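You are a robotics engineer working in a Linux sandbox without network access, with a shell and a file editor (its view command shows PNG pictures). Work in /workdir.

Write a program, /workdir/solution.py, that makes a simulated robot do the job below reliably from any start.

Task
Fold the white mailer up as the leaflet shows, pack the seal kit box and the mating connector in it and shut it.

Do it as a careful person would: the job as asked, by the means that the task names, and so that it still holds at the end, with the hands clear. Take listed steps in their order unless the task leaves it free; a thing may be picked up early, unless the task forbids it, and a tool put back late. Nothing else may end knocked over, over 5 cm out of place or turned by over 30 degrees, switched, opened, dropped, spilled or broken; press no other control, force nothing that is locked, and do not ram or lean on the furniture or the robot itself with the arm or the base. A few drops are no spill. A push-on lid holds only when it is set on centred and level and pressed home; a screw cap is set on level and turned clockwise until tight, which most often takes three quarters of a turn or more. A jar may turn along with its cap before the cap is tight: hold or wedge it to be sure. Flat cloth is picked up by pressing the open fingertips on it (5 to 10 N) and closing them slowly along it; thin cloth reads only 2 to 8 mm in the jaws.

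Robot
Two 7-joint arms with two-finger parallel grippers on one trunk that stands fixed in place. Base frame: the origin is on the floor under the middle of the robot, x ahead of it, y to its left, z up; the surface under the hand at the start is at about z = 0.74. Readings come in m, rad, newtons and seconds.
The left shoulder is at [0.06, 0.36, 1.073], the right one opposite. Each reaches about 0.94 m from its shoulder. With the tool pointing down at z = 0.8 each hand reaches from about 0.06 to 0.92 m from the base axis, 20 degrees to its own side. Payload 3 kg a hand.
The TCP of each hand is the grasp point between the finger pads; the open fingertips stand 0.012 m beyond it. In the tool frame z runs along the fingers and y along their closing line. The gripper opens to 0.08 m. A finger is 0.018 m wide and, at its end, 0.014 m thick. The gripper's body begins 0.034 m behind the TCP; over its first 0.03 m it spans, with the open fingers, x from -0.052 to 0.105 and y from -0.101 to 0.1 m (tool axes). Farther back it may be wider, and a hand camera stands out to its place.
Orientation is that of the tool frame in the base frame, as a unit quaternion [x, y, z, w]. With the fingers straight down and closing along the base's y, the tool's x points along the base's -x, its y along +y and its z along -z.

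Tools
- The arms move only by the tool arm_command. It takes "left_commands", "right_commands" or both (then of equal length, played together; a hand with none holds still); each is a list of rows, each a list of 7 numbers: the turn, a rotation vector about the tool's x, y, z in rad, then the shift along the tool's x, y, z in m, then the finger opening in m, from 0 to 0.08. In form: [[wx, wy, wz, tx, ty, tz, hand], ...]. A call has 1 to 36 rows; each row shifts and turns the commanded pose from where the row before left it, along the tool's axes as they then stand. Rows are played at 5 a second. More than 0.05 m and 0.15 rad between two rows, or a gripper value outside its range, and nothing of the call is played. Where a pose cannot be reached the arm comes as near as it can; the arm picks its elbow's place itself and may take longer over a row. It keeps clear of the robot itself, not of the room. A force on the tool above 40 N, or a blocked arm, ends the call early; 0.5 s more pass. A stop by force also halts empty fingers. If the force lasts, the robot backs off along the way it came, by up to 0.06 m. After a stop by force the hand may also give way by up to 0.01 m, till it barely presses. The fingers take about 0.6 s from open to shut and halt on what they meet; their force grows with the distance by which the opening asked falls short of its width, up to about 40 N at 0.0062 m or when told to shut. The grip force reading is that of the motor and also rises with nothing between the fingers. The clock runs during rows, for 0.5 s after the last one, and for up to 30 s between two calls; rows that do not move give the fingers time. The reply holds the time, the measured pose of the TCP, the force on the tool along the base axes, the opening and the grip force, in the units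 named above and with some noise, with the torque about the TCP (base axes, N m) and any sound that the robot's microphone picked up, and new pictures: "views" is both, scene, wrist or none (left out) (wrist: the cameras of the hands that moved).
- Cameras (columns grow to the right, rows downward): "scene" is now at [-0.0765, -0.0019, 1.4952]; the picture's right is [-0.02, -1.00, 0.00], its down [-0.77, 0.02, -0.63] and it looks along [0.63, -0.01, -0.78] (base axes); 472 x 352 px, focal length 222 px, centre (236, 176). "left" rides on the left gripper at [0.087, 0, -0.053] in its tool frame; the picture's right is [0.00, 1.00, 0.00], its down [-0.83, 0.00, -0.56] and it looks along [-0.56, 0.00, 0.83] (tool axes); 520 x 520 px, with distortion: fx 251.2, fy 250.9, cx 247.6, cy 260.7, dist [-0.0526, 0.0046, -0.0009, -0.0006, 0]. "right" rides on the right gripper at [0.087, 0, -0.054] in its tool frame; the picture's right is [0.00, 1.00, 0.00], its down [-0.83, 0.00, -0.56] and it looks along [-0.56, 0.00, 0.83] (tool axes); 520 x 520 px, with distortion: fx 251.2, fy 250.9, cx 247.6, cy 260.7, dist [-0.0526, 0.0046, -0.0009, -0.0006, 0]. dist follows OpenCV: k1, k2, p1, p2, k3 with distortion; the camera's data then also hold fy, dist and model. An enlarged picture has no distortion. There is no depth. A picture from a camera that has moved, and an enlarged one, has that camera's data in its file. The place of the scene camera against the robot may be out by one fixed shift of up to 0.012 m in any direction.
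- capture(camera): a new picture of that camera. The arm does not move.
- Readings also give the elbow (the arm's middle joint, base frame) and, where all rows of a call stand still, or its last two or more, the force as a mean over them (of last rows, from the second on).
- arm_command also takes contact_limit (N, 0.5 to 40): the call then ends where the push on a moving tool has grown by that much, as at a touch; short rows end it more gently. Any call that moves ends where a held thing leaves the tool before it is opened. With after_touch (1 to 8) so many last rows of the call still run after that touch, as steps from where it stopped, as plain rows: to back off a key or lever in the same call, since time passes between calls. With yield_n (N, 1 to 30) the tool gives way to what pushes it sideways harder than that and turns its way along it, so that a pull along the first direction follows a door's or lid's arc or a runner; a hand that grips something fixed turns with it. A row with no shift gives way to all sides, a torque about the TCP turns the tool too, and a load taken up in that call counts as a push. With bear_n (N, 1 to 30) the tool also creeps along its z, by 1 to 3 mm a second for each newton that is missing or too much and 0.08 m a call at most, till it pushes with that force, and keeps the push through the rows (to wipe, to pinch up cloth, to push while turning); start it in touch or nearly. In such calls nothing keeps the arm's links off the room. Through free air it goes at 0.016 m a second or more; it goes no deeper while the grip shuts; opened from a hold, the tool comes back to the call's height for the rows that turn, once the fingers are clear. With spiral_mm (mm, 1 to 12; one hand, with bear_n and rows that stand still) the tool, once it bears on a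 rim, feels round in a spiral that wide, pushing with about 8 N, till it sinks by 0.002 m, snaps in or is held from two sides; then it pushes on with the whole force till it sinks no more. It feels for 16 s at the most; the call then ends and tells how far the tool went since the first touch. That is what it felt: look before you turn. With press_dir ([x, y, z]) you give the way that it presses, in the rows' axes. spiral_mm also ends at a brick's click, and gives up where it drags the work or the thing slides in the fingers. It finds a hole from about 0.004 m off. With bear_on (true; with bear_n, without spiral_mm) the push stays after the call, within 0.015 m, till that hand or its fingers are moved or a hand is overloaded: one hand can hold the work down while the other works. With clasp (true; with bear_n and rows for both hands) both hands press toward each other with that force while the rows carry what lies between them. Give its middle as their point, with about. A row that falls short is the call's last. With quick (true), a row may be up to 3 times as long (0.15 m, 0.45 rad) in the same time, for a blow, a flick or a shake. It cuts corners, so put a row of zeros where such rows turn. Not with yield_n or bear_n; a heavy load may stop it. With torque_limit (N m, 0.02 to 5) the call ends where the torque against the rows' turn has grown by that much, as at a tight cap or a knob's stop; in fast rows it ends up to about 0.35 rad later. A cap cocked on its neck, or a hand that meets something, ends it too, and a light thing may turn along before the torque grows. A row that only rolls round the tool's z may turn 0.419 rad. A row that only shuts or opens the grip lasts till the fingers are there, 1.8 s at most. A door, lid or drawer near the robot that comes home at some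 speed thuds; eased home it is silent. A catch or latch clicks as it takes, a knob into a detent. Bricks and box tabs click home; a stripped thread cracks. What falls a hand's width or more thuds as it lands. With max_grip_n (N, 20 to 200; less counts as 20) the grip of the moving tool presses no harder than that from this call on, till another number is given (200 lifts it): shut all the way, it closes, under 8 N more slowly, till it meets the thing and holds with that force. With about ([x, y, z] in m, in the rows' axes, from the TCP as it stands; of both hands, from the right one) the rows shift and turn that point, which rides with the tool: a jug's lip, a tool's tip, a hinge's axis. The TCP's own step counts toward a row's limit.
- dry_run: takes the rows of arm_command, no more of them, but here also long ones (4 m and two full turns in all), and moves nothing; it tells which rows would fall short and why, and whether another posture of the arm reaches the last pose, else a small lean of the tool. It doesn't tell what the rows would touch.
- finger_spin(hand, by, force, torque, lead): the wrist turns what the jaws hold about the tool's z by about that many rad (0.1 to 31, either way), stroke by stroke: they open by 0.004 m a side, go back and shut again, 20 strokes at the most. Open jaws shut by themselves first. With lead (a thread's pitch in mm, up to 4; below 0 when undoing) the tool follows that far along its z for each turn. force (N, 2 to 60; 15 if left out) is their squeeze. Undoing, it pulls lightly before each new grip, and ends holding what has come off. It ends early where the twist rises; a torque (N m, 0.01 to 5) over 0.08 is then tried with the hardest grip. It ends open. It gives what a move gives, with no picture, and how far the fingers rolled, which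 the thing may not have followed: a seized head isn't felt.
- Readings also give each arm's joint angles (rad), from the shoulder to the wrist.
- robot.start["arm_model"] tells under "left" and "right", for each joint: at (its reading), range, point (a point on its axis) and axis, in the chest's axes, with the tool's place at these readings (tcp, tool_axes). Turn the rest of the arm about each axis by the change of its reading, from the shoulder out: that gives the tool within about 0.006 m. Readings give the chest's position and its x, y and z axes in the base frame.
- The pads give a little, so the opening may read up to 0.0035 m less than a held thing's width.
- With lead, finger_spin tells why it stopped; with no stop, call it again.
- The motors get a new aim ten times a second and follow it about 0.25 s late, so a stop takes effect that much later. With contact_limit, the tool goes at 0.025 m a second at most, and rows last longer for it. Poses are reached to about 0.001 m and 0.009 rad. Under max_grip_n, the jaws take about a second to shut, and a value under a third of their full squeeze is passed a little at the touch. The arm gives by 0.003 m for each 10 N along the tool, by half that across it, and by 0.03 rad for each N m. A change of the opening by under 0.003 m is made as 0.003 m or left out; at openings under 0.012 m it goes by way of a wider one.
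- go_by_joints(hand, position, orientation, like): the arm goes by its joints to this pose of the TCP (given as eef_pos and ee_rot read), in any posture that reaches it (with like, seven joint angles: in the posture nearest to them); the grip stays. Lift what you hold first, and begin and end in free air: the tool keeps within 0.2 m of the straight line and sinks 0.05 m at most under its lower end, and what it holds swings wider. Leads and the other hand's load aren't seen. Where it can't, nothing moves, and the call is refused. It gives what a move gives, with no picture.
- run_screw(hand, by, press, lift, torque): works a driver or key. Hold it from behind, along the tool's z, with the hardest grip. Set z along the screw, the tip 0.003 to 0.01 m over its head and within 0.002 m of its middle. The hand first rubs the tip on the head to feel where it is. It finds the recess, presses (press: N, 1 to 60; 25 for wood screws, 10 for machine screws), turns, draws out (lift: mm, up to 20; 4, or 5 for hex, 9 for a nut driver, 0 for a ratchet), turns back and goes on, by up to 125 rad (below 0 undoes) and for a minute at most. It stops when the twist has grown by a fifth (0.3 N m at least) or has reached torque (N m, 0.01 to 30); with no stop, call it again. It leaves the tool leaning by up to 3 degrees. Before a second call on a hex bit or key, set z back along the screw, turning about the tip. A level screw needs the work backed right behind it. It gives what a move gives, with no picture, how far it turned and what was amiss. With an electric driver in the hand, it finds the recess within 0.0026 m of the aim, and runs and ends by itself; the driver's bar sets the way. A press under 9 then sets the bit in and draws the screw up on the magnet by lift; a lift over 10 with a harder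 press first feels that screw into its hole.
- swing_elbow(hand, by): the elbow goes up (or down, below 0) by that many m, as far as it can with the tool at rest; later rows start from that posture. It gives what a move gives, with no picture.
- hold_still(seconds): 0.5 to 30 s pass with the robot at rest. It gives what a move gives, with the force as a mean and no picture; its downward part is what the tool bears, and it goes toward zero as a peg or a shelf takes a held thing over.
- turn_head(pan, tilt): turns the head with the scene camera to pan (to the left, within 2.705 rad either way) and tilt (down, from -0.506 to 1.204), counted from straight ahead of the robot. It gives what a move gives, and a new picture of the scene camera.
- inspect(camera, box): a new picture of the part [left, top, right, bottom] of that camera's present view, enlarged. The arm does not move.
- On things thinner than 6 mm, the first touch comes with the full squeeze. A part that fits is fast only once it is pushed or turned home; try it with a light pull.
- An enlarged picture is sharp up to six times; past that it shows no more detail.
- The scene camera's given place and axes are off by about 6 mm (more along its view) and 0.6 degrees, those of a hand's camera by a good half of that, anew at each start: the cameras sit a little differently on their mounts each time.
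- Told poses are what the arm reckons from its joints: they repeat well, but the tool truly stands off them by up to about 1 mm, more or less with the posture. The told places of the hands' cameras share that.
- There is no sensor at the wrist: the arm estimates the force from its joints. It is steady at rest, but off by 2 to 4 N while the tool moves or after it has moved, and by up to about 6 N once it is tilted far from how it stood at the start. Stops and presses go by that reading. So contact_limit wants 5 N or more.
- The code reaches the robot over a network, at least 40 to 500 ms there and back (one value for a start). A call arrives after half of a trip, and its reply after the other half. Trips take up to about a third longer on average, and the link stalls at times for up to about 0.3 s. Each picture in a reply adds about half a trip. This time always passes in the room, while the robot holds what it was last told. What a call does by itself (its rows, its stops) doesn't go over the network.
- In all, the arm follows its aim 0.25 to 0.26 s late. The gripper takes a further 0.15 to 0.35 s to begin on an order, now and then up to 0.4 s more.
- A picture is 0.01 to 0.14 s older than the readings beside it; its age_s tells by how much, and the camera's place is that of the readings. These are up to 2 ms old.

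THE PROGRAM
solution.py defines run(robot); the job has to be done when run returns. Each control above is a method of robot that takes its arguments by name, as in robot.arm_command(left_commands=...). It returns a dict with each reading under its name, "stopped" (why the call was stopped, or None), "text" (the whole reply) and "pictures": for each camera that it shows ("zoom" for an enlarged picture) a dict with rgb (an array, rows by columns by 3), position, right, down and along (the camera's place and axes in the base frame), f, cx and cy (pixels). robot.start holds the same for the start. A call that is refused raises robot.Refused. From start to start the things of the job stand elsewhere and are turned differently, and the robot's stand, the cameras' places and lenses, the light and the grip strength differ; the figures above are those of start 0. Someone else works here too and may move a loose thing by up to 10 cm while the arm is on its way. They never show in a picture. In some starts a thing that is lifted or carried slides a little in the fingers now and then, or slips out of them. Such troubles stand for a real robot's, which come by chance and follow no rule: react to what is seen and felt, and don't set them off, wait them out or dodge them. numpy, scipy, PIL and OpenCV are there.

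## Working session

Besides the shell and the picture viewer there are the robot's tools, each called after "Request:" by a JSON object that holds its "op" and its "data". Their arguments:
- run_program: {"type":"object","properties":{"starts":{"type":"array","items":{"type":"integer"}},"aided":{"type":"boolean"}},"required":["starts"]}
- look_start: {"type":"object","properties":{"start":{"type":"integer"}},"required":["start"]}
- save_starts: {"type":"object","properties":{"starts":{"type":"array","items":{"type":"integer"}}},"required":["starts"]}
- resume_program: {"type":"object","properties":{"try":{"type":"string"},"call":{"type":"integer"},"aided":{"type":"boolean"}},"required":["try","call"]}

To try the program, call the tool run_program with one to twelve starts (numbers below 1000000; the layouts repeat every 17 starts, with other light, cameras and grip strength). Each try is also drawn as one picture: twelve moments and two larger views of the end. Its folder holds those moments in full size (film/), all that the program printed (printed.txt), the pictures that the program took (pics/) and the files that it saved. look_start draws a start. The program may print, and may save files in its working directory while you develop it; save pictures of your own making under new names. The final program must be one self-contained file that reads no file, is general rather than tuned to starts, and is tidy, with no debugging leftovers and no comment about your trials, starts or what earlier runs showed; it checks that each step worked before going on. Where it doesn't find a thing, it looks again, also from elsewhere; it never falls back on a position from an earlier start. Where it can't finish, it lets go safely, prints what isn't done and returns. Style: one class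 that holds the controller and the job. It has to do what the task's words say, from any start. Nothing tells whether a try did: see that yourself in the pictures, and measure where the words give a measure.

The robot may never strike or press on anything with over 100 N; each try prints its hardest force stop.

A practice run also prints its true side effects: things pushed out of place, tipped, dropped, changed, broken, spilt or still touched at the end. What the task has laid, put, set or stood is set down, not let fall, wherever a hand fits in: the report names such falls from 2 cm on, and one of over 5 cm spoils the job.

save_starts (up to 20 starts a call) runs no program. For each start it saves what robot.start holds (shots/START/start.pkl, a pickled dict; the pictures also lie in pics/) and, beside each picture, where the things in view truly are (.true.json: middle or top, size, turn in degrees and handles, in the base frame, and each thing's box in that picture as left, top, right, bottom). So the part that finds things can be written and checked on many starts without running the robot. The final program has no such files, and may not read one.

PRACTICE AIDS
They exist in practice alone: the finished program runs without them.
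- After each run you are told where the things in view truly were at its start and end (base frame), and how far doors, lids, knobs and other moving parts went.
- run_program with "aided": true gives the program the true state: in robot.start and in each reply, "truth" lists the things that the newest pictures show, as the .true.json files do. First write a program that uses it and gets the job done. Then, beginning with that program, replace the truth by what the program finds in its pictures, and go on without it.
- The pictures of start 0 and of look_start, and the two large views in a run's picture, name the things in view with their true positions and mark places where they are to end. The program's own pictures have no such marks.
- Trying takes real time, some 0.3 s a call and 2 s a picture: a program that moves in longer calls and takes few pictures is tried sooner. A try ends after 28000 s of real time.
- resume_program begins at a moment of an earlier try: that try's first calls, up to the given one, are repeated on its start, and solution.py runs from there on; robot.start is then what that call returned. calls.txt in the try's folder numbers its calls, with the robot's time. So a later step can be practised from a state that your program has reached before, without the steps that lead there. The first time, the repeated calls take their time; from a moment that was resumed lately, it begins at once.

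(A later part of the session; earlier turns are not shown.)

Request:
{"op": "run_program", "data": {"starts": [12,3,4], "aided": true}}

```text
start 12: the program ran to its end; ended at 91 s after 45 calls; force stops 0; side effects: spares box back is still touched; picture: runs/053_start12/film.png
truly, at the start (base frame, m): white mailer middle [0.43, -0.058, 0.741], turned -157.0 degrees; seal kit box middle [0.468, 0.414, 0.749], turned -141.0 degrees; white mailer inside top [0.432, -0.062, 0.743], turned -157.0 degrees; mating connector middle [0.389, -0.343, 0.75], turned 89.0 degrees; white mailer left lid wing middle [0.591, -0.176, 0.741], turned to 0.0 degrees (shut 90.0, open 0.0); white mailer tuck flap middle [0.53, -0.29, 0.741], turned to -0.0 degrees (shut 90.0, open 0.0); white mailer lid middle [0.498, -0.216, 0.741], turned to -0.0 degrees (shut 90.0, open 0.0); white mailer left front ear middle [0.497, 0.063, 0.741], turned to -0.0 degrees (shut 90.0, open 0.0); white mailer left back ear middle [0.564, -0.094, 0.741], turned to 0.0 degrees (shut 90.0, open 0.0); white mailer left inner wall middle [0.607, 0.018, 0.741], turned to 0.0 degrees (shut 90.0, open 0.0); white mailer back wall middle [0.465, -0.138, 0.741], turned to -0.0 degrees (shut 90.0, open 0.0); white mailer left wall top middle [0.575, 0.004, 0.741], turned to 0.0 degrees (shut 90.0, open 0.0); white mailer right lid wing middle [0.406, -0.256, 0.741], turned to 0.0 degrees (shut 90.0, open 0.0); white mailer left outer wall middle [0.542, -0.011, 0.741], turned to -0.0 degrees (shut 90.0, open 0.0); white mailer front wall middle [0.396, 0.021, 0.741], turned to 0.0 degrees (shut 90.0, open 0.0); white mailer right back ear middle [0.364, -0.18, 0.741], turned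 to 0.0 degrees (shut 90.0, open 0.0)
truly, at the end (base frame, m): white mailer middle [0.469, 0.079, 0.742], turned -177.0 degrees; seal kit box middle [0.468, 0.414, 0.749], turned -141.0 degrees; white mailer inside top [0.47, 0.075, 0.743], turned -177.0 degrees; mating connector middle [0.495, -0.425, 0.75], turned 88.0 degrees; white mailer back wall middle [0.475, -0.007, 0.741], turned to 0.2 degrees (shut 90.0, open 0.0); white mailer lid middle [0.48, -0.092, 0.742], turned to 0.2 degrees (shut 90.0, open 0.0); white mailer left back ear middle [0.583, 0.001, 0.742], turned to 0.0 degrees (shut 90.0, open 0.0); white mailer left lid wing middle [0.58, -0.086, 0.742], turned to 0.1 degrees (shut 90.0, open 0.0); white mailer front wall middle [0.464, 0.165, 0.742], turned to -0.5 degrees (shut 90.0, open 0.0); white mailer left front ear middle [0.573, 0.171, 0.742], turned to -0.0 degrees (shut 90.0, open 0.0); white mailer left outer wall middle [0.59, 0.087, 0.742], turned to 0.0 degrees (shut 90.0, open 0.0); white mailer right back ear middle [0.366, -0.012, 0.742], turned to 0.1 degrees (shut 90.0, open 0.0); white mailer right lid wing middle [0.379, -0.098, 0.742], turned to 0.0 degrees (shut 90.0, open 0.0); white mailer tuck flap middle [0.485, -0.173, 0.742], turned to 0.0 degrees (shut 90.0, open 0.0); white mailer left wall top middle [0.626, 0.089, 0.742], turned to -0.0 degrees (shut 90.0, open 0.0); white mailer right front ear middle [0.356, 0.158, 0.742], turned to 0.0 degrees (shut 90.0, open 0.0)
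truly, parts that move: white mailer left lid wing turns from 90 (shut) to 0 (open) degrees: 0 at the start, 0 to 0.1 on the way, 0.1 at the end; white mailer tuck flap turns from 90 (shut) to 0 (open) degrees: -0 at the start, -0 to -0 on the way, 0 at the end; white mailer lid turns from 90 (shut) to 0 (open) degrees: -0 at the start, -0 to 0.2 on the way, 0.2 at the end; white mailer left front ear turns from 90 (shut) to 0 (open) degrees: -0 at the start, -0 to -0 on the way, -0 at the end; white mailer left back ear turns from 90 (shut) to 0 (open) degrees: 0 at the start, 0 to 0 on the way, 0 at the end; white mailer left inner wall turns from 90 (shut) to 0 (open) degrees: 0 at the start, 0 to 0 on the way, -0 at the end; white mailer back wall turns from 90 (shut) to 0 (open) degrees: -0 at the start, -0 to 0.2 on the way, 0.2 at the end; white mailer left wall top turns from 90 (shut) to 0 (open) degrees: 0 at the start, 0 to 0 on the way, -0 at the end

start 3: the program ran to its end; ended at 88 s after 60 calls; force stops 0; side effects: none; picture: runs/053_start3/film.png
truly, at the start (base frame, m): white mailer middle [0.384, -0.004, 0.741], turned -117.0 degrees; seal kit box middle [0.323, 0.259, 0.749], turned 40.0 degrees; white mailer inside top [0.388, -0.006, 0.743], turned -117.0 degrees; mating connector middle [0.584, -0.399, 0.75], turned -115.0 degrees; white mailer left inner wall middle [0.471, 0.168, 0.741], turned to 0.0 degrees (shut 90.0, open 0.0); white mailer left wall top middle [0.455, 0.136, 0.741], turned to 0.0 degrees (shut 90.0, open 0.0); white mailer left outer wall middle [0.439, 0.104, 0.741], turned to -0.0 degrees (shut 90.0, open 0.0); white mailer left back ear middle [0.509, 0.055, 0.741], turned to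 0.0 degrees (shut 90.0, open 0.0); white mailer right lid wing middle [0.492, -0.171, 0.741], turned to 0.0 degrees (shut 90.0, open 0.0); white mailer left front ear middle [0.357, 0.132, 0.741], turned to -0.0 degrees (shut 90.0, open 0.0); white mailer tuck flap middle [0.61, -0.118, 0.741], turned to -0.0 degrees (shut 90.0, open 0.0); white mailer lid middle [0.537, -0.081, 0.741], turned to -0.0 degrees (shut 90.0, open 0.0); white mailer right back ear middle [0.411, -0.139, 0.741], turned to 0.0 degrees (shut 90.0, open 0.0); white mailer left lid wing middle [0.583, 0.009, 0.741], turned to 0.0 degrees (shut 90.0, open 0.0); mailer leaflet middle [0.83, -0.123, 0.873], turned -103.0 degrees; white mailer back wall middle [0.462, -0.043, 0.741], turned to -0.0 degrees (shut 90.0, open 0.0)
truly, at the end (base frame, m): white mailer middle [0.384, -0.004, 0.741], turned -117.0 degrees; seal kit box middle [0.323, 0.259, 0.749], turned 40.0 degrees; white mailer inside top [0.388, -0.006, 0.743], turned -117.0 degrees; mating connector middle [0.584, -0.399, 0.75], turned -115.0 degrees; white mailer right lid wing middle [0.492, -0.171, 0.741], turned to 0.0 degrees (shut 90.0, open 0.0); white mailer left inner wall middle [0.471, 0.168, 0.741], turned to 0.0 degrees (shut 90.0, open 0.0); white mailer left wall top middle [0.455, 0.136, 0.741], turned to 0.0 degrees (shut 90.0, open 0.0); white mailer right back ear middle [0.411, -0.139, 0.741], turned to 0.0 degrees (shut 90.0, open 0.0); white mailer left outer wall middle [0.439, 0.104, 0.741], turned to -0.0 degrees (shut 90.0, open 0.0); white mailer left front ear middle [0.357, 0.132, 0.741], turned to -0.0 degrees (shut 90.0, open 0.0); white mailer right inner wall middle [0.298, -0.175, 0.741],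 turned to 0.0 degrees (shut 90.0, open 0.0); white mailer tuck flap middle [0.61, -0.118, 0.741], turned to -0.0 degrees (shut 90.0, open 0.0); white mailer right wall top middle [0.314, -0.144, 0.741], turned to 0.0 degrees (shut 90.0, open 0.0); white mailer lid middle [0.537, -0.081, 0.741], turned to -0.0 degrees (shut 90.0, open 0.0); white mailer right outer wall middle [0.33, -0.112, 0.741], turned to -0.0 degrees (shut 90.0, open 0.0); white mailer left back ear middle [0.509, 0.055, 0.741], turned to 0.0 degrees (shut 90.0, open 0.0)
truly, parts that move: white mailer left inner wall turns from 90 (shut) to 0 (open) degrees: 0 at the start, 0 to 0 on the way, 0 at the end; white mailer left wall top turns from 90 (shut) to 0 (open) degrees: 0 at the start, 0 to 0 on the way, 0 at the end; white mailer left outer wall turns from 90 (shut) to 0 (open) degrees: -0 at the start, -0 to -0 on the way, -0 at the end; white mailer left back ear turns from 90 (shut) to 0 (open) degrees: 0 at the start, 0 to 0 on the way, 0 at the end; white mailer right lid wing turns from 90 (shut) to 0 (open) degrees: 0 at the start, 0 to 0 on the way, 0 at the end; white mailer left front ear turns from 90 (shut) to 0 (open) degrees: -0 at the start, -0 to -0 on the way, -0 at the end; white mailer tuck flap turns from 90 (shut) to 0 (open) degrees: -0 at the start, -0 to -0 on the way, -0 at the end; white mailer lid turns from 90 (shut) to 0 (open) degrees: -0 at the start, -0 to -0 on the way, -0 at the end

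start 4: the program ran to its end; ended at 109 s after 58 calls; force stops 0; side effects: spares box back is still touched; picture: runs/053_start4/film.png
truly, at the start (base frame, m): white mailer middle [0.644, -0.057, 0.741], turned -144.0 degrees; seal kit box middle [0.654, 0.279, 0.749], turned 156.0 degrees; white mailer inside top [0.646, -0.06, 0.743], turned -144.0 degrees; mating connector middle [0.588, -0.332, 0.75], turned 102.0 degrees; white mailer right inner wall middle [0.488, -0.169, 0.741], turned to 0.0 degrees (shut 90.0, open 0.0); white mailer right wall top middle [0.517, -0.149, 0.741], turned to 0.0 degrees (shut 90.0, open 0.0); white mailer right back ear middle [0.605, -0.189, 0.741], turned to 0.0 degrees (shut 90.0, open 0.0); white mailer right outer wall middle [0.546, -0.128, 0.741], turned to -0.0 degrees (shut 90.0, open 0.0); white mailer right lid wing middle [0.662, -0.255, 0.741], turned to 0.0 degrees (shut 90.0, open 0.0); white mailer left front ear middle [0.682, 0.076, 0.741], turned to -0.0 degrees (shut 90.0, open 0.0); white mailer right front ear middle [0.506, -0.051, 0.741], turned to -0.0 degrees (shut 90.0, open 0.0); white mailer front wall middle [0.593, 0.013, 0.741], turned to 0.0 degrees (shut 90.0, open 0.0); white mailer back wall middle [0.695, -0.127, 0.741], turned to -0.0 degrees (shut 90.0, open 0.0); white mailer lid middle [0.744, -0.196, 0.741], turned to -0.0 degrees (shut 90.0, open 0.0); white mailer left outer wall middle [0.742, 0.014, 0.741], turned to -0.0 degrees (shut 90.0, open 0.0); white mailer left wall top middle [0.771, 0.035, 0.741], turned to 0.0 degrees (shut 90.0, open 0.0)
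truly, at the end (base frame, m): white mailer middle [0.572, 0.075, 0.742], turned -176.0 degrees; seal kit box middle [0.581, 0.422, 0.749], turned -180.0 degrees; white mailer inside top [0.572, 0.071, 0.743], turned -176.0 degrees; mating connector middle [0.58, -0.419, 0.75], turned 90.0 degrees; white mailer back wall middle [0.578, -0.011, 0.741], turned to -0.0 degrees (shut 90.0, open 0.0); white mailer lid middle [0.583, -0.096, 0.742], turned to 0.2 degrees (shut 90.0, open 0.0); white mailer left back ear middle [0.686, -0.003, 0.742], turned to 0.0 degrees (shut 90.0, open 0.0); white mailer left lid wing middle [0.684, -0.09, 0.742], turned to 0.1 degrees (shut 90.0, open 0.0); white mailer front wall middle [0.566, 0.161, 0.742], turned to -0.0 degrees (shut 90.0, open 0.0); white mailer left front ear middle [0.675, 0.167, 0.742], turned to 0.1 degrees (shut 90.0, open 0.0); white mailer left outer wall middle [0.693, 0.083, 0.742], turned to 0.0 degrees (shut 90.0, open 0.0); white mailer right back ear middle [0.469, -0.017, 0.742], turned to 0.0 degrees (shut 90.0, open 0.0); white mailer right lid wing middle [0.482, -0.103, 0.742], turned to 0.0 degrees (shut 90.0, open 0.0); white mailer tuck flap middle [0.588, -0.177, 0.742], turned to 0.0 degrees (shut 90.0, open 0.0); white mailer left wall top middle [0.729, 0.085, 0.742], turned to -0.0 degrees (shut 90.0, open 0.0); white mailer right front ear middle [0.458, 0.153, 0.741], turned to -0.0 degrees (shut 90.0, open 0.0)
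truly, parts that move: white mailer right inner wall turns from 90 (shut) to 0 (open) degrees: 0 at the start, 0 to 0 on the way, -0 at the end; white mailer right wall top turns from 90 (shut) to 0 (open) degrees: 0 at the start, 0 to 0 on the way, -0 at the end; white mailer right back ear turns from 90 (shut) to 0 (open) degrees: 0 at the start, 0 to 0 on the way, 0 at the end; white mailer right outer wall turns from 90 (shut) to 0 (open) degrees: -0 at the start, -0 to -0 on the way, -0 at the end; white mailer right lid wing turns from 90 (shut) to 0 (open) degrees: 0 at the start, 0 to 0 on the way, 0 at the end; white mailer left front ear turns from 90 (shut) to 0 (open) degrees: -0 at the start, -0 to 0.1 on the way, 0.1 at the end; white mailer right front ear turns from 90 (shut) to 0 (open) degrees: -0 at the start, -0 to -0 on the way, -0 at the end; white mailer front wall turns from 90 (shut) to 0 (open) degrees: 0 at the start, 0 to 0 on the way, -0 at the end
```

```bash
cd /workdir; for s in 12 3 4; do echo == $s; grep -v '^\s*$' runs/053_start$s/printed.txt | cut -c1-260 | tail -42; done; ls runs/053_start12
```

```text
== 12
  #1 [2] rest:523 l: e=[0 0 1] F=[0 0 1] g=80.0 z=200.9 q6=0.9 r: e=[0 0 0] F=[ 1  2 -1] g=80.0 z=200.2 q6=0.9 |  off(-119.7,-58.3,-156.7)
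  rest: extra calls 1 [array([ 0.8, -0.2, -0.9,  2.6,  0.5,  0.8, -0.5]), array([ 0. , -0.1, -0.1,  2.6,  0.7,  0.9, -0.6])]
#5 look1 survey moved=1.2 at=[435.8 -73.9] -157 off(-1.2,-16.5,-0.1) | 
  #7 [13] hand_views:318 l: e=[1 0 0] F=[2 2 2] g=80.0 z=250.1 q6=0.9 r: e=[0 0 0] F=[ 0 -1  0] g=80.0 z=250.0 q6=0.9 |  off(-0.2,0.1,0.2)
  #10 [18] hand_views:318 l: e=[0 0 0] F=[1 2 2] g=80.0 z=250.1 q6=0.9 r: e=[0 0 0] F=[ 0 -1 -1] g=80.0 z=249.9 q6=0.9 |  off(-0.2,-0.0,0.0)
  #13 [21] rest:523 l: e=[ 0 -1  0] F=[0 1 2] g=80.0 z=200.1 q6=0.8 r: e=[0 1 0] F=[-1 -1 -1] g=80.0 z=199.7 q6=0.9 |  off(0.0,0.0,-0.0)
  rest: extra calls 1 [array([ 0.8, -0.2, -0.9,  2.6,  0.5,  0.8, -0.5]), array([-0. , -0.1, -0.1,  2.6,  0.7,  0.9, -0.6])]
table 230 738 off(-0.1,-0.7,-0.2) {'scene': array([-0.1, -0.7,  0.3, -2.7,  3.4,  7.9]), 'left': array([ 0.4,  0.2,  0.1, -4. ,  2.4,  1.5]), 'right': array([ 0. ,  0.1, -0.4, -0.8,  4.7, -3.2])}
#16 spot seal kit box scene [466.6 410.9] [-1.4 -3.1  0.1] (0.749, 0, array([-222.9, -418.9]))
#17 spot mating connector scene [ 394.2 -342.5] [ 5.2  0.5 -2.6] (0.75, 0, array([151.1, 244. ]))
  #18 [26] pick:809 r: e=[0 0 0] F=[0 0 0] g=54.0 z=199.9 q6=0.7 |  off(-0.1,-0.7,-0.2)
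  #19 [27] hand_views:318 r: e=[1 0 0] F=[ 0 -1  0] g=54.0 z=85.2 q6=0.3 |  off(-0.1,-0.9,-0.1)
#20 spot mating connector right [ 394.6 -343.4] [ 5.6 -0.4  0.3] (0.75, 0, array([151.1, 244. ]))
  #21 [29] pick:821 r: e=[ 0  0 -1] F=[ 0 -2  0] g=54.0 z=31.3 q6=0.1 |  off(-0.1,-0.9,-0.1)
  #22 [31] pick:822 r: e=[0 0 0] F=[ 0 -2  1] g=54.0 z=4.1 q6=-0.0 |  off(-0.1,-0.9,-0.1)
  #23 [35] pick:823 r: e=[ 0  0 -1] F=[ 0 -1  1] g=19.9 z=3.8 q6=-0.0 |  off(-0.1,-0.9,-0.1)
  #24 [36] pick:825 r: e=[ 0  0 -1] F=[ 0 -2  0] g=19.9 z=28.9 q6=0.1 |  off(-0.1,-0.9,-0.1)
  #25 [38] put:834 r: e=[0 1 0] F=[-1 -1  0] g=19.9 z=30.0 q6=0.2 |  off(-0.1,-0.7,-0.2)
  #26 [40] put:835 r: e=[0 0 0] F=[ 1  0 -1] g=19.9 z=4.9 q6=0.2 |  off(-0.1,-0.7,-0.2)
  #27 [42] put:836 r: e=[1 0 0] F=[ 1  0 -1] g=27.8 z=5.0 q6=0.2 |  off(-0.1,-0.7,-0.2)
  #28 [44] lift:608 r: e=[ 0  0 -1] F=[ 0 -1 -1] g=27.8 z=99.1 q6=0.4 |  off(-0.1,-0.7,-0.2)
  #29 [46] rest:523 r: e=[ 0  0 -1] F=[0 0 0] g=27.8 z=199.1 q6=0.9 |  off(-0.1,-0.7,-0.2)
  rest: extra calls 1 [array([ 0.1, -0.1, -0.2,  2.6,  0.7,  0.9, -0.6])]
#31 spot mating connector scene [ 500.4 -423.7] [ 5.4  1.3 -5.1] (0.75, 0, array([ 86.6, 361.4]))
#32 look3 lay_out moved=0.1 at=[430.4 -59. ] -157 off(-0.2,-0.7,-0.2) | 
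  #33 [53] lay_out:598 l: e=[1 0 0] F=[0 1 2] g=0.0 z=10.7 q6=0.3 r: e=[0 0 0] F=[ 0 -1  0] g=0.0 z=10.9 q6=0.2 |  off(-0.3,-0.7,-0.2)
  #35 [64] lay_out:599 l: e=[1 0 4] F=[3 2 9] g=0.0 z=5.9 q6=0.2 r: e=[0 1 3] F=[2 4 8] g=0.0 z=5.4 q6=0.2 |  off(-92.2,-114.8,-19.7)
  #36 [66] lift:608 l: e=[ 1 -1  0] F=[1 0 0] g=0.0 z=51.9 q6=0.3 r: e=[0 1 0] F=[ 0 -1 -1] g=0.0 z=51.9 q6=0.2 |  off(-92.4,-115.8,-20.3)
  #37 [69] rest:523 l: e=[ 1 -1  0] F=[0 1 1] g=0.0 z=199.6 q6=0.9 r: e=[0 0 0] F=[-1 -2  0] g=0.0 z=200.2 q6=0.9 |  off(-92.4,-115.5,-20.0)
  rest: extra calls 1 [array([ 0.8, -0.2, -0.9,  2.6,  0.5,  0.8, -0.5]), array([ 0.2, -0.1, -0.3,  2.6,  0.7,  0.9, -0.6])]
#39 look4 lay_out moved=9.4 at=[468.5  82.5] -176 off(-0.7,-1.3,-0.1) | 
  #40 [75] fold_front_wall:635 l: e=[ 0  0 -1] F=[0 2 2] g=79.7 z=62.0 q6=0.4 r: e=[ 0 -1  0] F=[ 0 -2  0] g=80.0 z=66.9 q6=0.7 |  off(-0.6,-1.5,-0.4)
  #41 [76] fold_front_wall:636 l: e=[1 0 1] F=[1 2 2] g=79.7 z=11.1 q6=0.3 r: e=[-1  0  1] F=[-1 -1  0] g=80.0 z=16.0 q6=0.7 |  off(-0.6,-1.5,-0.4)
  #42 [78] fold_front_wall:637 l: e=[ 0 -3  0] F=[ 0 -6  3] g=80.0 z=3.0 q6=0.3 r: e=[-2 -1  5] F=[-1 -2 12] g=80.0 z=9.4 q6=0.7 |  off(-0.4,1.4,-0.1)
  #43 [86] fold_front_wall:640 l: e=[0 0 1] F=[0 1 1] g=79.7 z=40.5 q6=0.8 |  off(-0.5,3.5,0.2)
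  #44 [88] fold_front_wall:641 l: e=[0 0 0] F=[ 0  2 -1] g=79.7 z=83.0 q6=1.0 |  off(-0.5,3.5,0.2)
  #45 [91] fold_front_wall:643 l: e=[0 0 1] F=[0 3 0] g=0.0 z=89.3 q6=1.0 |  off(-0.5,-0.5,0.2)
TROUBLE the front wall is not in the grip [ 0.4  0.3 -0.2  2.5  1.6  1.  -1.1] [0.5 0.6 0.  2.1 1.6 0.7 0.5]
== 3
  #20 [26] pick:821 l: e=[0 0 0] F=[ 2  1 -1] g=80.1 z=66.5 q6=0.2 |  off(-0.2,0.1,-0.4) !! left hand out of reach, approached as far as the arm can: row 2 (row 2: the arm would meet the robot's body; short by 0.017 m and 0.0 rad)
  #21 [27] pick:822 l: e=[0 0 0] F=[0 1 0] g=80.1 z=66.5 q6=0.2 |  off(-0.2,0.1,-0.4) !! left hand out of reach, approached as far as the arm can: row 1 (row 1: the arm would meet the robot's body; short by 0.005 m and 0.0 rad)
  #22 [29] pick:828 l: e=[0 1 0] F=[-1  0 -2] g=80.1 z=119.9 q6=0.6 |  off(-0.2,0.1,-0.4)
  #23 [31] rest:523 l: e=[0 0 0] F=[2 0 0] g=80.1 z=199.8 q6=0.9 |  off(-0.1,0.5,0.0)
  rest: extra calls 1 [array([ 0.8, -0.2, -0.9,  2.6,  0.5,  0.8, -0.5])]
#25 spot seal kit box scene [322.8 256.9] [-0.2 -2.1  0.1] (0.749, 0, array([-207.9, -172. ]))
  #26 [37] pick:809 l: e=[0 0 0] F=[1 1 0] g=80.1 z=199.7 q6=0.8 |  off(-0.3,0.4,-0.1)
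  #27 [39] hand_views:318 l: e=[0 1 0] F=[ 0  2 -1] g=80.1 z=85.2 q6=0.4 |  off(-0.2,0.1,-0.4)
#28 spot seal kit box left [325.7 262.8] [2.7 3.8 0.2] (0.749, 0, array([-207.9, -172. ]))
  #29 [40] pick:821 l: e=[0 0 0] F=[0 1 0] g=80.1 z=65.2 q6=0.2 |  off(-0.2,0.1,-0.4) !! left hand out of reach, approached as far as the arm can: row 2 (row 2: the arm would meet the robot's body; short by 0.016 m and 0.0 rad)
  #30 [40] pick:822 l: e=[0 0 0] F=[1 2 0] g=80.1 z=65.3 q6=0.2 |  off(-0.2,0.1,-0.4) !! left hand out of reach, approached as far as the arm can: row 1 (row 1: the arm would meet the robot's body; short by 0.005 m and 0.0 rad)
  #31 [43] pick:828 l: e=[0 0 1] F=[ 0  1 -1] g=80.1 z=120.6 q6=0.6 |  off(-0.2,0.1,-0.4)
  #32 [45] rest:523 l: e=[ 0 -1  0] F=[ 2 -1  0] g=80.1 z=200.2 q6=0.9 |  off(-0.1,0.5,0.0)
  rest: extra calls 1 [array([ 0.8, -0.2, -0.9,  2.6,  0.5,  0.8, -0.5])]
#34 spot seal kit box scene [322.5 256.8] [-0.5 -2.2  0.6] (0.749, 0, array([-207.9, -172. ]))
  #35 [50] pick:809 l: e=[0 0 0] F=[ 1  1 -1] g=80.1 z=200.0 q6=0.8 |  off(-0.3,0.4,-0.1)
  #36 [52] hand_views:318 l: e=[0 0 0] F=[0 0 0] g=80.1 z=85.0 q6=0.4 |  off(-0.2,0.1,-0.4)
#37 spot seal kit box left [325.5 262.7] [2.5 3.7 0.6] (0.749, 0, array([-207.9, -172. ]))
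  #38 [53] pick:821 l: e=[0 0 0] F=[ 0  0 -1] g=80.1 z=67.7 q6=0.2 |  off(-0.2,0.1,-0.4) !! left hand out of reach, approached as far as the arm can: row 2 (row 2: the arm would meet the robot's body; short by 0.018 m and 0.0 rad)
  #39 [54] pick:822 l: e=[0 0 0] F=[2 1 0] g=80.1 z=66.9 q6=0.2 |  off(-0.2,0.1,-0.4) !! left hand out of reach, approached as far as the arm can: row 1 (row 1: the arm would meet the robot's body; short by 0.004 m and 0.0 rad)
  #40 [56] pick:828 l: e=[0 1 0] F=[ 0  2 -1] g=80.1 z=119.9 q6=0.6 |  off(-0.2,0.1,-0.4)
  #41 [58] rest:523 l: e=[0 0 0] F=[1 0 0] g=80.1 z=199.6 q6=0.9 |  off(-0.1,0.5,0.0)
  rest: extra calls 1 [array([ 0.8, -0.2, -0.9,  2.6,  0.5,  0.8, -0.5])]
#43 spot seal kit box scene [322.7 256.9] [-0.3 -2.1  0.4] (0.749, 0, array([-207.9, -172. ]))
  #44 [64] pick:809 l: e=[-1 -1 -1] F=[-1  1  0] g=80.1 z=199.4 q6=0.8 |  off(-0.3,0.4,-0.1)
  #45 [66] hand_views:318 l: e=[0 0 0] F=[ 2  1 -1] g=80.1 z=85.5 q6=0.4 |  off(-0.2,0.1,-0.4)
#46 spot seal kit box left [325.5 262.8] [2.5 3.8 0.5] (0.749, 0, array([-207.9, -172. ]))
  #47 [67] pick:821 l: e=[0 0 0] F=[1 1 0] g=80.1 z=65.8 q6=0.2 |  off(-0.2,0.1,-0.4) !! left hand out of reach, approached as far as the arm can: row 2 (row 2: the arm would meet the robot's body; short by 0.016 m and 0.0 rad)
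  #48 [68] pick:822 l: e=[0 0 0] F=[0 0 0] g=80.1 z=65.7 q6=0.2 |  off(-0.2,0.1,-0.4) !! left hand out of reach, approached as far as the arm can: row 1 (row 1: the arm would meet the robot's body; short by 0.005 m and 0.0 rad)
  #49 [70] pick:828 l: e=[0 0 0] F=[ 1  1 -1] g=80.1 z=120.0 q6=0.6 |  off(-0.2,0.1,-0.4)
  #50 [72] rest:523 l: e=[ 0  0 -1] F=[0 0 0] g=80.1 z=198.9 q6=0.9 |  off(-0.1,0.5,0.0)
  rest: extra calls 1 [array([ 0.8, -0.2, -0.9,  2.6,  0.5,  0.8, -0.5])]
#52 spot seal kit box scene [322.5 256.8] [-0.5 -2.2  0.5] (0.749, 0, array([-207.9, -172. ]))
  #53 [77] pick:809 l: e=[ 0  0 -1] F=[1 1 1] g=80.1 z=199.4 q6=0.8 |  off(-0.3,0.4,-0.1)
  #54 [79] hand_views:318 l: e=[0 0 0] F=[2 0 1] g=80.1 z=85.2 q6=0.4 |  off(-0.2,0.1,-0.4)
#55 spot seal kit box left [325.3 262.7] [2.3 3.7 0.5] (0.749, 0, array([-207.9, -172. ]))
  #56 [80] pick:821 l: e=[0 0 0] F=[0 1 0] g=80.1 z=67.1 q6=0.2 |  off(-0.2,0.1,-0.4) !! left hand out of reach, approached as far as the arm can: row 2 (row 2: the arm would meet the robot's body; short by 0.018 m and 0.0 rad)
  #57 [81] pick:822 l: e=[0 0 0] F=[ 0  1 -2] g=80.1 z=67.2 q6=0.2 |  off(-0.2,0.1,-0.4) !! left hand out of reach, approached as far as the arm can: row 1 (row 1: the arm would meet the robot's body; short by 0.004 m and 0.0 rad)
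  #58 [83] pick:828 l: e=[0 0 0] F=[1 1 0] g=80.1 z=120.3 q6=0.6 |  off(-0.2,0.1,-0.4)
  #59 [85] rest:523 l: e=[ 0  0 -1] F=[ 2 -1 -1] g=80.1 z=199.2 q6=0.9 |  off(-0.1,0.5,0.0)
  rest: extra calls 1 [array([ 0.8, -0.2, -0.9,  2.6,  0.5,  0.8, -0.5])]
TROUBLE the seal kit box could not be set aside [ 0.8 -0.2 -0.9  2.6  0.5  0.8 -0.5] [ 0.1 -0.1 -0.2  2.6  0.7  0.9 -0.6]
== 4
  #17 [25] pick:809 l: e=[-1 -1  0] F=[ 0 -1 -3] g=80.1 z=200.3 q6=0.9 |  off(-1.2,0.1,0.0)
  #18 [28] hand_views:318 l: e=[0 0 0] F=[ 0 -1 -1] g=80.1 z=85.2 q6=0.7 |  off(-1.2,0.1,0.0)
#19 spot seal kit box left [656.9 277.1] [ 2.9 -1.9 -0.5] (0.749, 0, array([-205.9, -266.2]))
  #20 [29] pick:821 l: e=[0 0 0] F=[ 0 -1  0] g=80.1 z=32.1 q6=0.6 |  off(-1.2,0.1,0.0)
  #21 [31] pick:822 l: e=[0 0 0] F=[ 0  0 -1] g=80.1 z=7.3 q6=0.6 |  off(-1.2,0.1,0.0)
  #22 [35] pick:823 l: e=[0 0 0] F=[ 0 -1 -1] g=46.5 z=7.3 q6=0.6 |  off(-1.2,0.1,0.0)
  #23 [36] pick:825 l: e=[0 0 0] F=[ 1 -1 -2] g=46.5 z=32.4 q6=0.6 |  off(-1.2,0.1,0.0)
  #24 [38] put:834 l: e=[0 0 1] F=[ 1  0 -1] g=46.5 z=33.5 q6=0.5 |  off(-1.3,0.0,-0.0)
  #25 [40] put:835 l: e=[0 0 0] F=[ 1 -1  0] g=46.5 z=7.6 q6=0.5 |  off(-1.3,0.0,-0.0)
  #26 [42] put:836 l: e=[0 0 0] F=[ 1 -1  0] g=54.6 z=7.5 q6=0.5 |  off(-1.3,0.0,-0.0)
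  #27 [43] lift:608 l: e=[0 0 0] F=[ 0  0 -2] g=54.6 z=102.8 q6=0.6 |  off(-1.3,0.0,-0.0)
  #28 [45] rest:523 l: e=[0 0 0] F=[ 1 -1 -1] g=54.6 z=200.4 q6=0.8 |  off(-1.3,0.0,-0.0)
  rest: extra calls 1 [array([ 0.8, -0.2, -0.9,  2.6,  0.5,  0.8, -0.5])]
#30 spot seal kit box scene [581.2 418.7] [ 0.2 -3.3  3.8] (0.749, 0, array([-230.3, -424.9]))
#31 spot mating connector scene [ 590.8 -329.8] [ 2.8  2.2 -6. ] (0.75, 0, array([204.9, 190.9]))
  #32 [48] pick:809 r: e=[-1  1  0] F=[ 1 -1  1] g=54.1 z=200.2 q6=0.8 |  off(-1.3,0.0,-0.1)
  #33 [50] hand_views:318 r: e=[0 0 0] F=[-1 -1  0] g=54.1 z=85.0 q6=0.5 |  off(-1.3,0.0,-0.0)
#34 spot mating connector right [ 591.9 -330. ] [ 3.9  2.  -0.3] (0.75, 0, array([204.9, 190.9]))
  #35 [51] pick:821 r: e=[0 0 0] F=[-2 -1  1] g=54.1 z=31.6 q6=0.4 |  off(-1.3,0.0,-0.0)
  #36 [53] pick:822 r: e=[-1  0  0] F=[-2 -1  0] g=54.1 z=4.5 q6=0.4 |  off(-1.3,0.0,-0.0)
  #37 [57] pick:823 r: e=[0 0 0] F=[-1  0  0] g=20.0 z=4.7 q6=0.4 |  off(-1.3,0.0,-0.0)
  #38 [58] pick:825 r: e=[0 0 0] F=[ 0  1 -2] g=20.0 z=29.7 q6=0.4 |  off(-1.3,0.0,-0.0)
  #39 [60] put:834 r: e=[0 0 0] F=[-1 -2  0] g=20.0 z=29.6 q6=0.4 |  off(-1.3,0.0,-0.0)
  #40 [61] put:835 r: e=[0 0 0] F=[ 1 -3  2] g=20.0 z=4.7 q6=0.3 |  off(-1.3,0.0,-0.0)
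  #41 [63] put:836 r: e=[0 0 0] F=[ 1 -3  2] g=28.1 z=4.7 q6=0.3 |  off(-1.3,0.0,-0.0)
  #42 [65] lift:608 r: e=[ 0  0 -1] F=[-1  0  1] g=28.1 z=99.4 q6=0.5 |  off(-1.3,0.0,-0.0)
  #43 [66] rest:523 r: e=[0 0 0] F=[-2 -1  2] g=28.1 z=200.3 q6=0.9 |  off(-1.3,0.0,-0.0)
#44 spot mating connector scene [ 582.9 -417.1] [ 2.9  1.9 -5.5] (0.75, 0, array([262.3, 256.8]))
#45 look3 lay_out moved=0.1 at=[642.5 -57.3] -144 off(-1.4,0.1,-0.0) | 
  #46 [71] lay_out:598 l: e=[-1  0  1] F=[ 2 -1  0] g=0.0 z=11.4 q6=0.7 r: e=[0 0 0] F=[-2  0  1] g=0.0 z=10.2 q6=0.6 |  off(-1.3,0.1,0.1)
  #48 [84] lay_out:599 l: e=[1 0 4] F=[2 1 5] g=0.0 z=5.8 q6=0.6 r: e=[-1  1  4] F=[-1  3 10] g=0.0 z=5.9 q6=0.3 |  off(-23.2,-152.3,-32.2)
  #49 [86] lift:608 l: e=[ 1 -1  0] F=[ 0  0 -2] g=0.0 z=52.4 q6=0.6 r: e=[ 1 -1  0] F=[1 0 0] g=0.0 z=52.1 q6=0.4 |  off(-23.0,-152.7,-31.9)
  #50 [89] rest:523 l: e=[ 0 -1  0] F=[ 0  1 -1] g=0.0 z=200.4 q6=0.8 r: e=[1 0 0] F=[-1  0  1] g=0.0 z=200.1 q6=0.9 |  off(-23.1,-152.7,-31.8)
  rest: extra calls 1 [array([ 0.7, -0.2, -0.9,  2.6,  0.5,  0.8, -0.5]), array([ 0.1, -0.1, -0.2,  2.6,  0.7,  0.9, -0.6])]
#52 look4 lay_out moved=12.5 at=[571.5  78.7] -176 off(-0.5,-1.3,0.4) | 
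  #53 [94] fold_front_wall:635 l: e=[0 0 0] F=[ 1  0 -2] g=79.8 z=62.3 q6=0.6 r: e=[ 1 -1  0] F=[-1  0  0] g=80.1 z=67.0 q6=0.8 |  off(-0.3,-1.3,0.2)
  #54 [95] fold_front_wall:636 l: e=[0 0 0] F=[ 1  0 -1] g=79.8 z=10.5 q6=0.6 r: e=[1 0 0] F=[-2  1  1] g=80.1 z=14.9 q6=0.8 |  off(-0.3,-1.3,0.2)
  #55 [97] fold_front_wall:637 l: e=[ 0 -3  1] F=[ 1 -6  0] g=80.1 z=3.1 q6=0.6 r: e=[-1 -1  5] F=[-1  0 14] g=80.1 z=9.4 q6=0.8 |  off(-0.1,1.8,-0.1)
  #56 [104] fold_front_wall:640 l: e=[0 0 0] F=[ 1 -1  0] g=79.8 z=40.3 q6=0.9 |  off(-0.3,3.6,-0.0)
  #57 [106] fold_front_wall:641 l: e=[1 0 0] F=[ 2  1 -1] g=79.8 z=82.7 q6=1.0 |  off(-0.3,3.6,-0.0)
  #58 [109] fold_front_wall:643 l: e=[1 0 1] F=[1 1 0] g=0.0 z=89.6 q6=1.0 |  off(-0.3,-0.4,-0.0)
TROUBLE the front wall is not in the grip [ 0.4  0.5 -0.2  2.1  1.5  1.  -1. ] [0.4 0.8 0.  1.8 1.4 0.8 0.7]
calls.txt
film
film.png
look01.pkl
look02.pkl
look03.pkl
look04.pkl
pics
printed.txt
solution.py
```

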